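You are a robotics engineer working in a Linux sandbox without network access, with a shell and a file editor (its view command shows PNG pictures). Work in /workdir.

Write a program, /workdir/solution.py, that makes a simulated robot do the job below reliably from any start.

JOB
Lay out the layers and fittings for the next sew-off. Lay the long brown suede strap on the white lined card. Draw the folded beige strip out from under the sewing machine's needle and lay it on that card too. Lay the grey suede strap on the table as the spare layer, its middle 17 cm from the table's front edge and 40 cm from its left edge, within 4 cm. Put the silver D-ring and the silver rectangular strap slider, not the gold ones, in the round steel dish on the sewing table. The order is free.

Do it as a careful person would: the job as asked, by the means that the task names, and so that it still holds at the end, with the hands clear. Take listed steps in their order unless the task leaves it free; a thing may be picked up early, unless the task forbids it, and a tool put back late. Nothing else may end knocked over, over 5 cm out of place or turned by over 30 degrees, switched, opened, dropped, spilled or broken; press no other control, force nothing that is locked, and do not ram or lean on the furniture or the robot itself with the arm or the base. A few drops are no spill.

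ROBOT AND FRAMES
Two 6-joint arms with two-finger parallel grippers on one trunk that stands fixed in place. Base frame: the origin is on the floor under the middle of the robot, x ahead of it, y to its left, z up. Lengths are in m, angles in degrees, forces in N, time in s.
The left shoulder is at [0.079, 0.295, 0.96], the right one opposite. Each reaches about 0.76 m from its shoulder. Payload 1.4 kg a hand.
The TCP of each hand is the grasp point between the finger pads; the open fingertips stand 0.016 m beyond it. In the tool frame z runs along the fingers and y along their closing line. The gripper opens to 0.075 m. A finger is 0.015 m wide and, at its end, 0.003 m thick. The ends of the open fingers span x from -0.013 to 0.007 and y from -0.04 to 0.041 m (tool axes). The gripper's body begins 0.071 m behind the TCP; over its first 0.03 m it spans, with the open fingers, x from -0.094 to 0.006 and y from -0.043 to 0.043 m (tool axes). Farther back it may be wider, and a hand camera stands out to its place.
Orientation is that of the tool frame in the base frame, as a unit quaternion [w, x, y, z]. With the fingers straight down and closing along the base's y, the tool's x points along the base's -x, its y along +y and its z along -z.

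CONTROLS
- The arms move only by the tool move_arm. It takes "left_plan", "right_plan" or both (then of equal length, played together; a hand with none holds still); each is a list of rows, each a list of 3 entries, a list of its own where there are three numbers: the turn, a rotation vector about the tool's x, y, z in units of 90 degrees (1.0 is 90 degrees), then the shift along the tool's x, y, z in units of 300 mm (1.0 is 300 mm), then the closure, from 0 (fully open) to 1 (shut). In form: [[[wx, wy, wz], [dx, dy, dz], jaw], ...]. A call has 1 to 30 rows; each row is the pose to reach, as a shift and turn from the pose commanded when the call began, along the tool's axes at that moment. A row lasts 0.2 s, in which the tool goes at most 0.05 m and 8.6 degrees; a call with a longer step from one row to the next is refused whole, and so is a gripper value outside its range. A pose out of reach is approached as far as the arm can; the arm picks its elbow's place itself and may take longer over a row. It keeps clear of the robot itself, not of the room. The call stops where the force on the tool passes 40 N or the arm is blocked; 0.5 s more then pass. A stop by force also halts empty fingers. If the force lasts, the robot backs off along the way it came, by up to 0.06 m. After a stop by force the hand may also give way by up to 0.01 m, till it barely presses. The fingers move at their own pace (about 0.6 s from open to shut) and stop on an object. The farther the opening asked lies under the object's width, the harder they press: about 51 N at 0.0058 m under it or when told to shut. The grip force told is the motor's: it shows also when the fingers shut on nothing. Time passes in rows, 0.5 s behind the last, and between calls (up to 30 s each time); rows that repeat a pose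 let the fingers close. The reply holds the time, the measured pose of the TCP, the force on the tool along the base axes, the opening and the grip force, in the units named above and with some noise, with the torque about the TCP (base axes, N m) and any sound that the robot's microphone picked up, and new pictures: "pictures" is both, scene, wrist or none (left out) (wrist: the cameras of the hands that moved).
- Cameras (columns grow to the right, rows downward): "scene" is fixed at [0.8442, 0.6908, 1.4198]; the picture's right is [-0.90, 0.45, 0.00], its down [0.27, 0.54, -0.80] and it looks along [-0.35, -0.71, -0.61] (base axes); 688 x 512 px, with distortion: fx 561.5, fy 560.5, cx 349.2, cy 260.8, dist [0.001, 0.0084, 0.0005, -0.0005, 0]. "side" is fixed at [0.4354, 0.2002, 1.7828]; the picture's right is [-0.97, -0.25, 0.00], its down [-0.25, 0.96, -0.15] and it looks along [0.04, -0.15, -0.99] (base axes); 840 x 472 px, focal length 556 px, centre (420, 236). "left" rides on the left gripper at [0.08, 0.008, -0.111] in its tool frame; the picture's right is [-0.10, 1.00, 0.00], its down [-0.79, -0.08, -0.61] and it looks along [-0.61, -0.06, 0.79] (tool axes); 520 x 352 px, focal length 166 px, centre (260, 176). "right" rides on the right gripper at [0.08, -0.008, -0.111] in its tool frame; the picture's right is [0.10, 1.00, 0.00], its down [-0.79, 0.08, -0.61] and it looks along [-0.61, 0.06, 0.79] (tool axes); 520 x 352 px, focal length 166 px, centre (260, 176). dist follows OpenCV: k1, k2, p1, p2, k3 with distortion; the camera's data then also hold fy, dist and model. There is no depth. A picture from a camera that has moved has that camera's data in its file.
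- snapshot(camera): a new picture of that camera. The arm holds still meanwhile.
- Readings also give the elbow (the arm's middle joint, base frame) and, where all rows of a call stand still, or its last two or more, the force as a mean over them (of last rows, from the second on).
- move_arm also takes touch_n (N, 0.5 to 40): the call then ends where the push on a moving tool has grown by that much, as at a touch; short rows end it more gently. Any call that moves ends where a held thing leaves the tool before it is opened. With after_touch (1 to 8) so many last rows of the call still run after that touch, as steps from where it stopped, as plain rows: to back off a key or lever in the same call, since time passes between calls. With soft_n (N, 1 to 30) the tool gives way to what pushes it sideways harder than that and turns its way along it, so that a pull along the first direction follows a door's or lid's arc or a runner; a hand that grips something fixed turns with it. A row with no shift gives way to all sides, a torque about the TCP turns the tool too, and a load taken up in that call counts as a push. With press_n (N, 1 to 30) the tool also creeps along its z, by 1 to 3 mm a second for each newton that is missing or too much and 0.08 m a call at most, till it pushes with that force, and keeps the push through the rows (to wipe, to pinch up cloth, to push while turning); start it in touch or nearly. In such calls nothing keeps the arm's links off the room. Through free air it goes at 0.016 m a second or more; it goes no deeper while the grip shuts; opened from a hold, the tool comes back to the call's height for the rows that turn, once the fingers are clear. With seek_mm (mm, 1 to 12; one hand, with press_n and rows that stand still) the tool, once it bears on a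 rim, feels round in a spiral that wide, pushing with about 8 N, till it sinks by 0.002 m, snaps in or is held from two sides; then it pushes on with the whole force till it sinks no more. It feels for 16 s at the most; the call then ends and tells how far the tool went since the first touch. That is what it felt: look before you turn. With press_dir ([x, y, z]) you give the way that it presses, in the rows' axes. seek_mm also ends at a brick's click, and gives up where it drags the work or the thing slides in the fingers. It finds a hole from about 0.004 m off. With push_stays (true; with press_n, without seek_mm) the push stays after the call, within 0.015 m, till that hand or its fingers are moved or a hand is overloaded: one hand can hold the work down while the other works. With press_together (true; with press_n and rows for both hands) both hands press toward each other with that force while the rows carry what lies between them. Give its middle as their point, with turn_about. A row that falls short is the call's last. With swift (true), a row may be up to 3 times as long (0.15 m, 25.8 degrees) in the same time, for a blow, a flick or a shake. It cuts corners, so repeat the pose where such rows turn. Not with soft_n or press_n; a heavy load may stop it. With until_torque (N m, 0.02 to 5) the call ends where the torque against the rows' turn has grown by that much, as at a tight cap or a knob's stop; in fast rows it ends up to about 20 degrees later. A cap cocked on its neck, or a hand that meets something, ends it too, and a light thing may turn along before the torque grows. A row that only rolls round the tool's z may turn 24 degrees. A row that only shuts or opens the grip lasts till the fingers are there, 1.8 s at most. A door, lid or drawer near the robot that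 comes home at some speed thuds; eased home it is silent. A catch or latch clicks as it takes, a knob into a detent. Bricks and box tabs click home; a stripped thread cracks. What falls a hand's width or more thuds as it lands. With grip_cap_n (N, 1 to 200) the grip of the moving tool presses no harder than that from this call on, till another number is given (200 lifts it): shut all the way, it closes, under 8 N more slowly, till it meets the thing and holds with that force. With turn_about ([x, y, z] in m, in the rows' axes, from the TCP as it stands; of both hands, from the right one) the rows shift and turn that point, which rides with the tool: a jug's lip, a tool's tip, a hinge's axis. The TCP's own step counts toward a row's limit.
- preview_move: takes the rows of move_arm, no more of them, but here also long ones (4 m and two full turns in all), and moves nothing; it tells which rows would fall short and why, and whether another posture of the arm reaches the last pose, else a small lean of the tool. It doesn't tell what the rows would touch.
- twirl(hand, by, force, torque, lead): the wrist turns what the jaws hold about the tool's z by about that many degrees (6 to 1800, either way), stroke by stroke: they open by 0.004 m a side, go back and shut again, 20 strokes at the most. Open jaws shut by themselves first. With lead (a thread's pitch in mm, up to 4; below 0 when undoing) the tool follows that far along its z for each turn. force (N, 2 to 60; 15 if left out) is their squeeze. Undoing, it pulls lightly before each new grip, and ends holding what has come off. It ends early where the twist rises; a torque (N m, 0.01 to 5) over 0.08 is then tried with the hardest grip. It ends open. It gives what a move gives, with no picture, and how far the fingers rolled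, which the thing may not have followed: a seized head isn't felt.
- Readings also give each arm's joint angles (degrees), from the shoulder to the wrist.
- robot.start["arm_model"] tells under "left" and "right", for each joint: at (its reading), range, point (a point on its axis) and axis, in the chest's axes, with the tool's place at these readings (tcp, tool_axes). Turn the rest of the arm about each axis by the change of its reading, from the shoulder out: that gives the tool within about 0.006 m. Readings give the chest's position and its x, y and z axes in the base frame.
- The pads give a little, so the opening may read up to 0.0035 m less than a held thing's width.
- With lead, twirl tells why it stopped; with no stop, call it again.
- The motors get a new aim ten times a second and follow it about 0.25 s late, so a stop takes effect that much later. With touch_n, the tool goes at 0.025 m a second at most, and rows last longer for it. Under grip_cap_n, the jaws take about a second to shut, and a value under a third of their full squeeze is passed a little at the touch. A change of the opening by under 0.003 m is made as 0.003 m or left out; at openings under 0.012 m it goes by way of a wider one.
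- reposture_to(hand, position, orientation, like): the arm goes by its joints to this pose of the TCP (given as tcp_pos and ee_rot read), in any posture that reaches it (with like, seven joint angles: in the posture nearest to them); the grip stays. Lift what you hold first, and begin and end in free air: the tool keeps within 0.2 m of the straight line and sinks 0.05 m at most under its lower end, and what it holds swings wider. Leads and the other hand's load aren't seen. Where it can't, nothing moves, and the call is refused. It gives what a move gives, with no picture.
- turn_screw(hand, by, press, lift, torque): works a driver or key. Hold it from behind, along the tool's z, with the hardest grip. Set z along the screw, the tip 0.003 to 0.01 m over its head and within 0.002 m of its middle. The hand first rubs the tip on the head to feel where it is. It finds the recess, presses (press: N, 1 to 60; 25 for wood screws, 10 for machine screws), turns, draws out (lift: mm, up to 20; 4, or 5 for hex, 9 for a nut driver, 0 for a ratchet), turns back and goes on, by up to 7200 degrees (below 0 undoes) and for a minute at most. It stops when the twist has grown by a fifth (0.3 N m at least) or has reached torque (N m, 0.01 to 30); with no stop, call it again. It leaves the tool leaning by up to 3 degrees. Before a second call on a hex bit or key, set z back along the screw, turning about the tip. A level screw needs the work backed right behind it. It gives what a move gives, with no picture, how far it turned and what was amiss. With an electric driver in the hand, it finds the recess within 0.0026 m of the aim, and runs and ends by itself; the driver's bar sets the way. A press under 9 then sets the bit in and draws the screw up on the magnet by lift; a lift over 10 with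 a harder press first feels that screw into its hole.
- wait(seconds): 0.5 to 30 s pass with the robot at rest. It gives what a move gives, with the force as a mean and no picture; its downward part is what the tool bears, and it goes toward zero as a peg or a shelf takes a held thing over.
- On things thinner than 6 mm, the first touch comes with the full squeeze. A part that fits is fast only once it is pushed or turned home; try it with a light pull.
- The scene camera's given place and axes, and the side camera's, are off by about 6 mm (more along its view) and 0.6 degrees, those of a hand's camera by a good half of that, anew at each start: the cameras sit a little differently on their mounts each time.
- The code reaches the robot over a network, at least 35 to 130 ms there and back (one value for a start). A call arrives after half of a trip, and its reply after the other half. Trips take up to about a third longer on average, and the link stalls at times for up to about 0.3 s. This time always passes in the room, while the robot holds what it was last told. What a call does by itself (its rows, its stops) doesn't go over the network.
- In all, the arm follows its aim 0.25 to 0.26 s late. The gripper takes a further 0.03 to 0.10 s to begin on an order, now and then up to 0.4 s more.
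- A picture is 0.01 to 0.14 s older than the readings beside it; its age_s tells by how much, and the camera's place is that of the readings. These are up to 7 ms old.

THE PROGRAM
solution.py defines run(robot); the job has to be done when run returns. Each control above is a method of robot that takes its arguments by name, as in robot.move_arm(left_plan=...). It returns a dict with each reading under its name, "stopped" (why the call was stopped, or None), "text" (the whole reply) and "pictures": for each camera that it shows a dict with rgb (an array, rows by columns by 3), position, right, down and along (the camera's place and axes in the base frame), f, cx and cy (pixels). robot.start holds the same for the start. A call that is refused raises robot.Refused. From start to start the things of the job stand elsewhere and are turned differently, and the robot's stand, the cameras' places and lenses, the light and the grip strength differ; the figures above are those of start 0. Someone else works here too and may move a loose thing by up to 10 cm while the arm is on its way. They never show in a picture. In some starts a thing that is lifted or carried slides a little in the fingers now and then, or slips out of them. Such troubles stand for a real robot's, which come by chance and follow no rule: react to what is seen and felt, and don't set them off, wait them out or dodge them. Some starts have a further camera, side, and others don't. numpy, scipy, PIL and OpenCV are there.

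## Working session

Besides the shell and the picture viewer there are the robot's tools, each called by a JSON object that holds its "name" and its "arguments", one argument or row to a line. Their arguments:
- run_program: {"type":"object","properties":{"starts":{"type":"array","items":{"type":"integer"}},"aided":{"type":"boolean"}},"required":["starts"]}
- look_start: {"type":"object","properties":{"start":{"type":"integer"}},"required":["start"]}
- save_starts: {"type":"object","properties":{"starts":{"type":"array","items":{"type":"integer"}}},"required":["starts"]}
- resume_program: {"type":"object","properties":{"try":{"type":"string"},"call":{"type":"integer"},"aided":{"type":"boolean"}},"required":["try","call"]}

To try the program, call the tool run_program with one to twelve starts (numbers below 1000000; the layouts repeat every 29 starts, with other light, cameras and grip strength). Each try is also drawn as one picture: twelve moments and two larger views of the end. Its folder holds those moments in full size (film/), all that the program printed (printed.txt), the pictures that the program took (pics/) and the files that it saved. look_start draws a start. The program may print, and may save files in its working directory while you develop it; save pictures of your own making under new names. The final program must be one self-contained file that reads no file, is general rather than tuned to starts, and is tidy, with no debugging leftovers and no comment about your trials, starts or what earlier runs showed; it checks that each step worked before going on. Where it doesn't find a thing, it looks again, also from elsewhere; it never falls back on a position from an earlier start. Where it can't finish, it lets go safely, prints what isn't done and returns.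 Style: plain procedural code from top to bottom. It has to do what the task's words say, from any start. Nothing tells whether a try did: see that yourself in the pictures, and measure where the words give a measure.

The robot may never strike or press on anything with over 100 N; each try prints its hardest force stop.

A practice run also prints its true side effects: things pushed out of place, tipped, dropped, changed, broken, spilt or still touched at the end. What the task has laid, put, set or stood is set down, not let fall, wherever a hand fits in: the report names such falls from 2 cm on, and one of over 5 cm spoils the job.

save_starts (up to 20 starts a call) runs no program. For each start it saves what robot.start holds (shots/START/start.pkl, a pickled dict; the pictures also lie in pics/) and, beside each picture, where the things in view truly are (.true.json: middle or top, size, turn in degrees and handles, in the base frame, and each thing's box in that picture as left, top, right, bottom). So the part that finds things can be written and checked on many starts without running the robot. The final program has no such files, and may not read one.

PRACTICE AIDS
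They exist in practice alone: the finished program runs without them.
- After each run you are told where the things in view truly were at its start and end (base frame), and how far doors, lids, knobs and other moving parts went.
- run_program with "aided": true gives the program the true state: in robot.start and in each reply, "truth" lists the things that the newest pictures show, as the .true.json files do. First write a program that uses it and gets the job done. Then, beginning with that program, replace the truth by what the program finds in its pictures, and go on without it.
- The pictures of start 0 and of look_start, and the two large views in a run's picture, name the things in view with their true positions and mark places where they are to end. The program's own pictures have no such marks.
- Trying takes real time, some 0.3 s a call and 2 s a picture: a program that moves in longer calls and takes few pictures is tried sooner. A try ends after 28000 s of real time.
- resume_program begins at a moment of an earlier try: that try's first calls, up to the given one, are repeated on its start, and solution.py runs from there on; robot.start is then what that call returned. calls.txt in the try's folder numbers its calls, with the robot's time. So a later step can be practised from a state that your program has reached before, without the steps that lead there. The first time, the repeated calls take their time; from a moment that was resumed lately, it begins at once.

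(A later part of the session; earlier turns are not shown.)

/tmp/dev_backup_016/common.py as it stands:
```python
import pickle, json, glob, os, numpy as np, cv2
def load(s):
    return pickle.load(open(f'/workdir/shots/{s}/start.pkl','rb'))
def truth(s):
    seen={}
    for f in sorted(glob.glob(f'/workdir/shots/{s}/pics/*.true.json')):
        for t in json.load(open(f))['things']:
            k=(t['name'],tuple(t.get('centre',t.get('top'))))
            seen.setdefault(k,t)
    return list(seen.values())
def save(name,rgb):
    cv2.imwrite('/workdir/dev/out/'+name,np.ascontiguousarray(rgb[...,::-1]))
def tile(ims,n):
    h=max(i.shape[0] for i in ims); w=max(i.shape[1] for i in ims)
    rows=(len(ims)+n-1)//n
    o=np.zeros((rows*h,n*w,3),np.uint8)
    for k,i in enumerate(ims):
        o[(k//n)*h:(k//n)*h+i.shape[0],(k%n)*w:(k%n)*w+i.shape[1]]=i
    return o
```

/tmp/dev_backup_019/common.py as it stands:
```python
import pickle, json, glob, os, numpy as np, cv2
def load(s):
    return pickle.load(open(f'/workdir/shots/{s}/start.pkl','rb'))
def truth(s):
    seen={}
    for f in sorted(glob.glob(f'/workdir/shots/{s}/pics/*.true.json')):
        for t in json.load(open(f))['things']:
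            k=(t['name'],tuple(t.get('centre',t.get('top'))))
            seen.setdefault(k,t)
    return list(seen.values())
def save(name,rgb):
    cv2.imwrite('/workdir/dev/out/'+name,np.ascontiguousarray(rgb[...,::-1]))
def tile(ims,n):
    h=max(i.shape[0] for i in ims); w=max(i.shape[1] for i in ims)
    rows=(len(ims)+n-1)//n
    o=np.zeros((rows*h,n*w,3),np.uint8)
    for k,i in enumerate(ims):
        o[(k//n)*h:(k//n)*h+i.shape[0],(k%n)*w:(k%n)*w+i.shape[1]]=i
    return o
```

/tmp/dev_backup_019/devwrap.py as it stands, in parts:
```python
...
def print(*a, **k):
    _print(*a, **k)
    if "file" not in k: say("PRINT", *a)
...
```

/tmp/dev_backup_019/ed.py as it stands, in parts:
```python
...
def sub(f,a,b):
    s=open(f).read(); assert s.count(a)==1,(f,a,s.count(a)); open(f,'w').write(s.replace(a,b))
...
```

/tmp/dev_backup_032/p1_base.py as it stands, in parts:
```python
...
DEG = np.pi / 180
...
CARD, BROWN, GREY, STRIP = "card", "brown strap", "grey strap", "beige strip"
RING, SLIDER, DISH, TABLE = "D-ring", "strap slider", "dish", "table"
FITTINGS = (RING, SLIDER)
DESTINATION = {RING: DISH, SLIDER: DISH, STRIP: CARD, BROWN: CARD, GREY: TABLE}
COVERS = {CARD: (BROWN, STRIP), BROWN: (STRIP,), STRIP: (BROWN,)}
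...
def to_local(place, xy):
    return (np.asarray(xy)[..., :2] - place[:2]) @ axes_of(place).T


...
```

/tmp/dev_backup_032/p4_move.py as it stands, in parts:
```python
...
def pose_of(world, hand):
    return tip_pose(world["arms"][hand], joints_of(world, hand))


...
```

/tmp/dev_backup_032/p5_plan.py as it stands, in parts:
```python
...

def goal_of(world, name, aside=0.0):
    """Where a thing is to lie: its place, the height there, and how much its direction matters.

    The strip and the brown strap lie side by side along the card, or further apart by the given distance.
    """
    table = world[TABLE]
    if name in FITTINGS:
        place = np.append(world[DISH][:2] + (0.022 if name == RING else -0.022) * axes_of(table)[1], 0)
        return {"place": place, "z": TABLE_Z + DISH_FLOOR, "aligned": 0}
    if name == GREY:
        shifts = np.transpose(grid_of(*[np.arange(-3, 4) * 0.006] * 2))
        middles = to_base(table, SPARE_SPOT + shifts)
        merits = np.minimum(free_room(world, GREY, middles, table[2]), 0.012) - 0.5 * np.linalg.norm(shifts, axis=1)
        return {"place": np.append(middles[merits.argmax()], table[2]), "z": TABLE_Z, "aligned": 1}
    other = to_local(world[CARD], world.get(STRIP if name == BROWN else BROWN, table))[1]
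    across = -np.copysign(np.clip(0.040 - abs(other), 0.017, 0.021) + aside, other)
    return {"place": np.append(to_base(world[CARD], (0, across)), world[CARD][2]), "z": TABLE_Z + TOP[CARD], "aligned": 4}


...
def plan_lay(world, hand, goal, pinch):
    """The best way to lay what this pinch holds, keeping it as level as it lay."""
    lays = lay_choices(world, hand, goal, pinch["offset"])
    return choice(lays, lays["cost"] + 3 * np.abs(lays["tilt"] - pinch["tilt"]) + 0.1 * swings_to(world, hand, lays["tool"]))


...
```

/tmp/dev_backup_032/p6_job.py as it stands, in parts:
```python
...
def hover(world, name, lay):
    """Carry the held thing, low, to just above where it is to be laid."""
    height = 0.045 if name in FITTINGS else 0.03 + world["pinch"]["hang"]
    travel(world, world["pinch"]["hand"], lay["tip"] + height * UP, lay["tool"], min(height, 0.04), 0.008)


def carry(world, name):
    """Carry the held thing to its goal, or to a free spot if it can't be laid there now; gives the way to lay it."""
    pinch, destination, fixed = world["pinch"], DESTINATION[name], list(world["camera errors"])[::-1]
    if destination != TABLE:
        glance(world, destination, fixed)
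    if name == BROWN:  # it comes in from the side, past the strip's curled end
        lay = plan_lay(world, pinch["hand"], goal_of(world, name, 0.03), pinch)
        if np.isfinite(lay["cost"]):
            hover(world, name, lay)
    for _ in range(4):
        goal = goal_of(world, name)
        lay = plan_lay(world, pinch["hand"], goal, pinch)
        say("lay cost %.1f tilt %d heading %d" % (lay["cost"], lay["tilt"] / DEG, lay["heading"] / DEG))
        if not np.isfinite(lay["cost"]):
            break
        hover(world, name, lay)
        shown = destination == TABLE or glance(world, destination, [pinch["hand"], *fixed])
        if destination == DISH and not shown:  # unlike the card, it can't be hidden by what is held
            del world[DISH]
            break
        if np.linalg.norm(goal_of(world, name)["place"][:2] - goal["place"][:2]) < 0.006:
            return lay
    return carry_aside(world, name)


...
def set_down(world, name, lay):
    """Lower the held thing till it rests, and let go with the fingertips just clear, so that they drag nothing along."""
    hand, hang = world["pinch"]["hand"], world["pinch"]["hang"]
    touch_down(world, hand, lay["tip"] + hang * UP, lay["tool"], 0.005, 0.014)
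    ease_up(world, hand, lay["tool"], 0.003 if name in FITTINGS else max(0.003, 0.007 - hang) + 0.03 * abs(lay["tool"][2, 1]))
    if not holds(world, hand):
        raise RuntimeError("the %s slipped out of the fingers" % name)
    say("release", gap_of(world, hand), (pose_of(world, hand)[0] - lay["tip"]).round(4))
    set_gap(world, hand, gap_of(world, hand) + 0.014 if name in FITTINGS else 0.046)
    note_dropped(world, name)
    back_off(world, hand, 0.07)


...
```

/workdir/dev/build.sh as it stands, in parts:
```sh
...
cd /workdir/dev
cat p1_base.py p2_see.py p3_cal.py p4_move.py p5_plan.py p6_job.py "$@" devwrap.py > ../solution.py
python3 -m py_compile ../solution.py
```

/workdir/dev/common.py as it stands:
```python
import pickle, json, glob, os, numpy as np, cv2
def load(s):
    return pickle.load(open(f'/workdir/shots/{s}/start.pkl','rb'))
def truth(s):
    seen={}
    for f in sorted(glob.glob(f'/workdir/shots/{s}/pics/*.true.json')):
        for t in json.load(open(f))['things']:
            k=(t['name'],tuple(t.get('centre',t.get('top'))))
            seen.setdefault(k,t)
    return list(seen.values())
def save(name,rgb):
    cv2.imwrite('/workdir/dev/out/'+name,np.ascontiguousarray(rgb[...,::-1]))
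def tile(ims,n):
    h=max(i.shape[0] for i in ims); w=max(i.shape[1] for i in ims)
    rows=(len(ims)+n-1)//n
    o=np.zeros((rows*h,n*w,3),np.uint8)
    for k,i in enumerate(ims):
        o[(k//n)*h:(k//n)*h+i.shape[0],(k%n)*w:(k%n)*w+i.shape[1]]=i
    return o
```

```bash
cd /workdir/dev; cat > trk.py <<'E'
# trk.py RUN lo hi : strip / brown / tip in card axes per call
from t_see import *
run=glob.glob('/workdir/runs/'+sys.argv[1]+'*')[0]; L=pickle.load(open(run+'/log.pkl','rb')); W=None; card=None; h='left'
for i,(n,k,r,snap) in enumerate(L):
    if snap: W=snap
    T={}
    for t in r.get('truth') or []:
        T.setdefault(t['name'],[]).append(t)
    if 'job card' in T: t=T['job card'][0]; card=np.array([*t['centre'][:2],t['yaw']*DEG])
    if n=='move_arm': h='left' if 'left_plan' in k else 'right'
    if int(sys.argv[2])<=i<=int(sys.argv[3]) and 'left_tcp_pos' in r:
        W['reading']=r; tip,tool=pose_of(W,h); f=lambda p:np.append(to_local(card,np.array(p))*1000,(p[2]-0.76)*1000).round().astype(int)
        s=[f(t['centre']) for t in T.get('folded suede strip',[])]; b=[f(t['centre']) for t in T.get('suede strap',[]) if np.linalg.norm(np.array(t['centre'][:2])-card[:2])<0.12]
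        c=[f(np.mean(t['own_corners'],0)) for t in T.get('folded suede strip',[])]
        print(i,n[:4],h[0],'tip',f(tip),'gap',r[h+'_finger_gap'],'strip',*s,'end',*c,'brown',*b,'card',(card*[1000,1000,1/DEG]).round().astype(int))
E
python3 trk.py 032_start223 145 189; python3 trk.py 032_start228 172 196
```

```text
145 move r tip [-30 -11   5] gap 0.0048 strip [  0 -15  14] end [ 66 -11  10] brown card [425  60  35]
146 move r tip [-31 -11   5] gap 0.0048 strip [  0 -16  14] end [ 65 -12  10] brown card [426  61  35]
147 move r tip [-30 -12   7] gap 0.0048 strip [  0 -16  13] end [ 65 -13   7] brown card [425  60  35]
148 move r tip [-32 -11   9] gap 0.0048 strip [ -2 -17  15] end [ 64 -13   8] brown card [425  60  35]
149 move r tip [-31 -11  10] gap 0.0048 strip [ -1 -15  17] end [ 65 -11  12] brown card [425  60  35]
150 move r tip [-31 -11  11] gap 0.0462 strip [ -2 -17  10] end [ 60 -17  25] brown card [426  61  35]
151 move r tip [-75 -11  60] gap 0.0462 strip [ -2 -17  10] end [ 60 -17  25] brown card [426  61  35]
152 move r tip [-413 -354  238] gap 0.0462 strip [ -2 -17  10] end [ 60 -17  25] brown card [426  61  35]
154 move l tip [106 112  61] gap 0.075 strip [ -2 -17  10] end [ 60 -17  25] brown card [426  61  35]
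155 wait l tip [106 112  61] gap 0.075 strip [ -2 -17  10] end [ 60 -17  25] brown card [426  61  35]
157 move l tip [107 111  47] gap 0.075 strip [ -2 -17  10] end [ 60 -17  25] brown card [426  61  35]
158 move l tip [106 111  45] gap 0.067 strip [ -2 -17  10] end [ 60 -17  25] brown card [426  61  35]
159 move l tip [105 112  20] gap 0.067 strip [ -2 -17  10] end [ 60 -17  25] brown card [426  61  35]
160 move l tip [102 112  13] gap 0.067 strip [ -2 -17  10] end [ 60 -17  25] brown card [426  61  35]
161 move l tip [103 111   9] gap 0.067 strip [ -2 -17  10] end [ 60 -17  25] brown card [426  61  35]
162 move l tip [103 110   4] gap 0.067 strip [ -2 -17  10] end [ 60 -17  25] brown card [426  61  35]
163 move l tip [104 110   3] gap 0.067 strip [ -2 -17  10] end [ 60 -17  25] brown card [426  61  35]
164 move l tip [103 111   3] gap 0.067 strip [ -2 -17  10] end [ 60 -17  25] brown card [426  61  35]
165 move l tip [105 110   3] gap 0.0028 strip [ -2 -17  10] end [ 60 -17  25] brown card [426  61  35]
166 move l tip [101 116  20] gap 0.0028 strip [ -2 -17  10] end [ 60 -17  25] brown card [426  61  35]
168 move l tip [-5 58 27] gap 0.0028 strip [ -2 -17  10] end [ 60 -17  25] brown [-3 53 32] card [426  61  35]
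169 move l tip [-4 27 35] gap 0.0028 strip [ -2 -17  10] end [ 60 -17  25] brown [-1 23 40] card [426  61  35]
170 wait l tip [-4 27 35] gap 0.0028 strip [ -2 -17  10] end [ 60 -17  25] brown [-2 22 40] card [426  61  35]
174 move l tip [-5 25 31] gap 0.0028 strip [ -2 -17  10] end [ 60 -17  25] brown [-2 21 36] card [426  61  35]
175 move l tip [-5 25 26] gap 0.0028 strip [ -2 -17   9] end [ 61 -17  22] brown [-2 20 31] card [426  61  35]
176 move l tip [-5 24 22] gap 0.0028 strip [ -4 -18   9] end [ 61 -17  18] brown [-3 20 27] card [426  61  35]
177 move l tip [-7 26 16] gap 0.0028 strip [ -5 -18   8] end [ 61 -16  15] brown [-5 21 22] card [426  61  35]
178 move l tip [-7 26 12] gap 0.0028 strip [ -6 -18   8] end [ 61 -16  11] brown [-5 21 18] card [426  61  35]
179 move l tip [-5 26  7] gap 0.0028 strip [ -6 -18   7] end [ 62 -16   7] brown [-4 21 13] card [426  61  35]
180 move l tip [-7 25  4] gap 0.0028 strip [ -6 -18   8] end [ 62 -16   6] brown [-4 21 11] card [426  61  35]
181 move l tip [-5 26  4] gap 0.0028 strip [ -6 -18   7] end [ 62 -16   5] brown [-4 21 11] card [426  61  35]
182 move l tip [-5 25  4] gap 0.0028 strip [ -6 -18   7] end [ 62 -16   6] brown [-4 21 11] card [426  61  35]
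183 move l tip [-7 30  6] gap 0.0028 strip [-13 -24  28] end [ 34 -28  69] brown [-6 23 11] card [426  61  35]
184 move l tip [-5 27  9] gap 0.0028 strip [-15 -36  19] end [ 38 -53  48] brown [-5 21 15] card [426  61  35]
185 move l tip [-5 26 10] gap 0.0456 strip [-12 -37  10] end [ 46 -54  25] brown [-6 23  7] card [426  61  35]
186 move l tip [-12  30  72] gap 0.0456 strip [-12 -37  10] end [ 46 -54  25] brown [-6 23  7] card [426  61  35]
187 move l tip [130 411 234] gap 0.0456 strip [-12 -37  10] end [ 46 -54  25] brown [-6 23  7] card [426  61  35]
189 move l tip [195 284  58] gap 0.0456 strip [-12 -37  10] end [ 46 -54  25] brown [-6 23  7] card [426  61  35]
172 move l tip [-136  140   21] gap 0.0061 strip [  3 -19  11] end [ 59 -21  37] brown card [572  83 -22]
174 move l tip [ 2 51 37] gap 0.006 strip [  3 -19  11] end [ 59 -21  37] brown [-3 52 39] card [572  83 -22]
175 move l tip [ 2 18 37] gap 0.006 strip [  3 -19  11] end [ 56 -35  37] brown [-3 17 39] card [572  83 -22]
176 wait l tip [ 2 18 37] gap 0.006 strip [  3 -19  11] end [ 57 -36  37] brown [-3 17 39] card [572  83 -22]
180 move l tip [ 2 20 34] gap 0.006 strip [  3 -19  11] end [ 57 -36  37] brown [-2 19 36] card [572  83 -22]
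181 move l tip [ 1 20 30] gap 0.006 strip [  3 -19  11] end [ 57 -36  37] brown [-3 18 32] card [572  83 -22]
182 move l tip [ 0 21 23] gap 0.006 strip [  3 -19  11] end [ 57 -36  37] brown [-4 19 26] card [572  83 -22]
183 move l tip [ 2 19 18] gap 0.006 strip [  3 -19  11] end [ 57 -36  37] brown [-2 19 20] card [572  83 -22]
184 move l tip [ 1 19 11] gap 0.006 strip [  4 -18  13] end [ 57 -23  43] brown [-3 18 13] card [572  83 -22]
185 move l tip [ 1 20  7] gap 0.006 strip [  4 -18  13] end [ 56 -23  44] brown [-2 19 11] card [572  83 -22]
186 move l tip [ 3 20  7] gap 0.006 strip [  6 -18  13] end [ 59 -24  42] brown [-1 18 10] card [572  83 -22]
187 move l tip [ 3 18  6] gap 0.006 strip [  6 -18  13] end [ 59 -23  44] brown [-1 18 10] card [573  83 -22]
188 move l tip [ 4 20  6] gap 0.006 strip [  7 -18  13] end [ 60 -21  44] brown [ 0 18 10] card [574  82 -22]
189 move l tip [ 3 20  6] gap 0.006 strip [  7 -18  13] end [ 60 -21  44] brown [ 0 17 10] card [575  82 -22]
190 move l tip [ 4 19 15] gap 0.006 strip [  5 -18  11] end [ 59 -27  39] brown [-1 18 16] card [576  82 -22]
191 move l tip [ 2 19 11] gap 0.0461 strip [  9 -30  11] end [50  5 38] brown [-3 21  4] card [576  81 -22]
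192 move l tip [-21  19  70] gap 0.0461 strip [  9 -30  11] end [51  5 37] brown [-3 21  4] card [576  81 -22]
193 move l tip [-401  258  238] gap 0.0461 strip [  9 -30  11] end [51  5 37] brown [-3 21  4] card [576  81 -22]
195 move l tip [-225  308   61] gap 0.0461 strip [  9 -30  11] end [51  5 37] brown [-3 21  4] card [576  81 -22]
196 move l tip [-224  308   61] gap 0.075 strip [  9 -30  11] end [51  5 37] brown [-3 21  4] card [576  81 -22]
```

```bash
cd /workdir/dev; for b in 025 027 031 032; do python3 score.py $b | sed 's/ .*end:/ /'; done | awk '{printf "%s | ", $0; if (NR%3==0) print ""}'; echo; cat ed.py; cat score.py
```

```text
025_start198  strip 12,21 brown 1,-23 card 2/1° | 025_start200  strip -1,-24 brown 5,16 card 2/0° | 025_start201  strip -3,24 brown 6,-22 card 2/0° | 
025_start202  strip 0,23 brown -3,-24 card 3/0° | 025_start203  strip -3,-19 brown 0,23 card 1/0° | 025_start204  strip -10,-43 brown -4,65 card 3/0° | 
025_start205  strip -2,21 brown 8,-24 card 3/0° | 025_start206  strip -1,-22 brown -1,24 card 2/0° | 025_start207  strip -2,26 brown 10,-22 card 2/0° | 
025_start208  strip -9,-22 brown -2,19 card 0/0° | 027_start187  strip -8,-25 brown -5,22 card 0/0° | 027_start204  strip -6,-23 brown 5,24 card 4/-2° | 
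027_start209  strip -2,23 brown 8,-22 card 1/-1° | 027_start210  strip -16,14 brown 6,-22 card 16/-6° | 027_start211  strip 9,25 brown 2,-18 card 2/1° | 
027_start212  strip 2,-24 brown -7,21 card 2/0° | 027_start215  strip 4,14 brown -10,25 card 5/-45° | 027_start220  strip -12,-20 brown -1,25 card 3/0° | 
031_start213  strip -4,26 brown 3,-20 card 3/1° | 031_start214  strip 5,27 brown 4,-19 card 1/0° | 031_start215  strip -2,-26 brown 4,22 card 4/0° | 
031_start216  strip -7,-25 brown 4,20 card 20/-4° | 031_start217  strip -1,-16 brown 4,21 card 13/2° | 031_start218  strip -6,-23 brown -2,28 card 3/0° | 
031_start219  strip -2,24 brown 2,-22 card 1/0° | 031_start221  strip 4,-27 brown -5,17 card 1/0° | 031_start222  strip 12,-24 brown 0,24 card 5/0° | 
031_start239  strip -11,13 brown 9,-23 card 7/0° | 032_start217  strip 2,-18 brown 3,21 card 5/0° | 032_start223  strip -12,-37 brown -6,23 card 3/0° | 
032_start224  strip -4,-18 brown 2,20 card 1/0° | 032_start225  strip -10,-22 brown -3,19 card 3/0° | 032_start226  strip 11,-22 brown 3,20 card 1/0° | 
032_start227  strip 10,23 brown 3,-22 card 1/1° | 032_start228  strip 9,-30 brown -3,21 card 4/0° | 032_start229  strip -1,-25 brown 5,15 card 1/0° | 
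032_start230  strip -3,16 brown 2,-22 card 2/0° | 032_start231  strip -3,23 brown -1,-27 card 1/0° | 
import re
def sub(f,a,b):
    s=open(f).read(); assert s.count(a)==1,(f,a,s.count(a)); open(f,'w').write(s.replace(a,b))
def subfn(f,name,new):
    s=open(f).read(); m=re.search(r'^def %s\(.*?(?=^def |^# -----|\Z)'%name,s,re.S|re.M); assert m,name
    open(f,'w').write(s[:m.start()]+(new.strip('\n')+'\n\n\n' if new else '')+s[m.end():])
# score.py NNN : truth over time in aided runs
from t_see import *
import re
def state(tr,old):
    o=dict(old)
    for t in tr:
        n={'job card':CARD,'D-ring':RING,'strap slider':SLIDER,'fittings dish':DISH,'folded suede strip':STRIP}.get(t['name'])
        if t['name']=='suede strap':
            n=min((BROWN,GREY),key=lambda k:0) if False else None
            n=t.get('id') or None
        if n in (CARD,RING,SLIDER,DISH): o[n]=np.array([*t['centre'][:2],t.get('yaw',0)*DEG])
        elif n==STRIP: o[n]=np.array(t['centre'])
    return o
for run in sorted(glob.glob('/workdir/runs/'+sys.argv[1]+'*')):
    L=pickle.load(open(run+'/log.pkl','rb')); T=open(run+'/say.txt').read()
    marks=[(int(a),b) for a,b in re.findall(r'(\d+) ===== (.*)',T)]+[(len(L),'end')]
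    S={}; out=[]; c0=None; straps=[]
    for i,l in enumerate(L):
        tr=l[2].get('truth') or []
        S=state(tr,S)
        st=[t for t in tr if t['name']=='suede strap']
        if len(st)==2: straps=st
        if c0 is None and CARD in S: c0=S[CARD]
        for a,b in marks:
            if a==i+1 and b in ('brown strap','grey strap','end') and STRIP in S:
                br=min(straps,key=lambda t:np.linalg.norm(np.array(t['centre'][:2])-S[CARD][:2]))
                f=lambda p:'%d,%d'%tuple((to_local(S[CARD],p)*1000).round())
                out.append('%s: strip %s%s card %d/%d°'%(b[:3],f(S[STRIP]),'' if b=='brown strap' else ' brown '+f(br['centre']),np.linalg.norm((S[CARD]-c0)[:2])*1000,wrap(S[CARD][2]-c0[2])/DEG))
    print(run[14:],' | '.join(out))
```

```bash
cd /workdir/dev; python3 - <<'E'
from ed import *
sub('p1_base.py',"DESTINATION = {RING: DISH, SLIDER: DISH, STRIP: CARD, BROWN: CARD, GREY: TABLE}","DESTINATION = {RING: DISH, SLIDER: DISH, BROWN: CARD, GREY: TABLE, STRIP: CARD}")
sub('p5_plan.py','def goal_of(world, name, aside=0.0):','def goal_of(world, name):')
sub('p5_plan.py',"The strip and the brown strap lie side by side along the card, or further apart by the given distance.","The strip and the brown strap lie along the card, each on its own half, with their edges overlapping.")
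sub('p5_plan.py',"across = -np.copysign(np.clip(0.040 - abs(other), 0.017, 0.021) + aside, other)","across = -np.copysign(np.clip(0.030 - abs(other), 0.011, 0.016) if name == STRIP else 0.015, other)")
sub('p6_job.py','''    if name == BROWN:  # it comes in from the side, past the strip's curled end
        lay = plan_lay(world, pinch["hand"], goal_of(world, name, 0.03), pinch)
        if np.isfinite(lay["cost"]):
            hover(world, name, lay)
''','')
sub('p6_job.py','''0.003 if name in FITTINGS else max(0.003, 0.007 - hang) + 0.03''','''0.003 if name in FITTINGS else max(0.003, (0.011 if name == STRIP else 0.007) - hang) + 0.03''')
s=open('score.py').read()
s=s.replace("b in ('brown strap','grey strap','end') and STRIP in S","b in ('grey strap','end') and STRIP in S").replace("'' if b=='brown strap' else ","")
open('score.py','w').write(s)
E
cp -r /tmp/dev_backup_032 /workdir/dev/backup_032; ./build.sh
```

```text
(no output)
```

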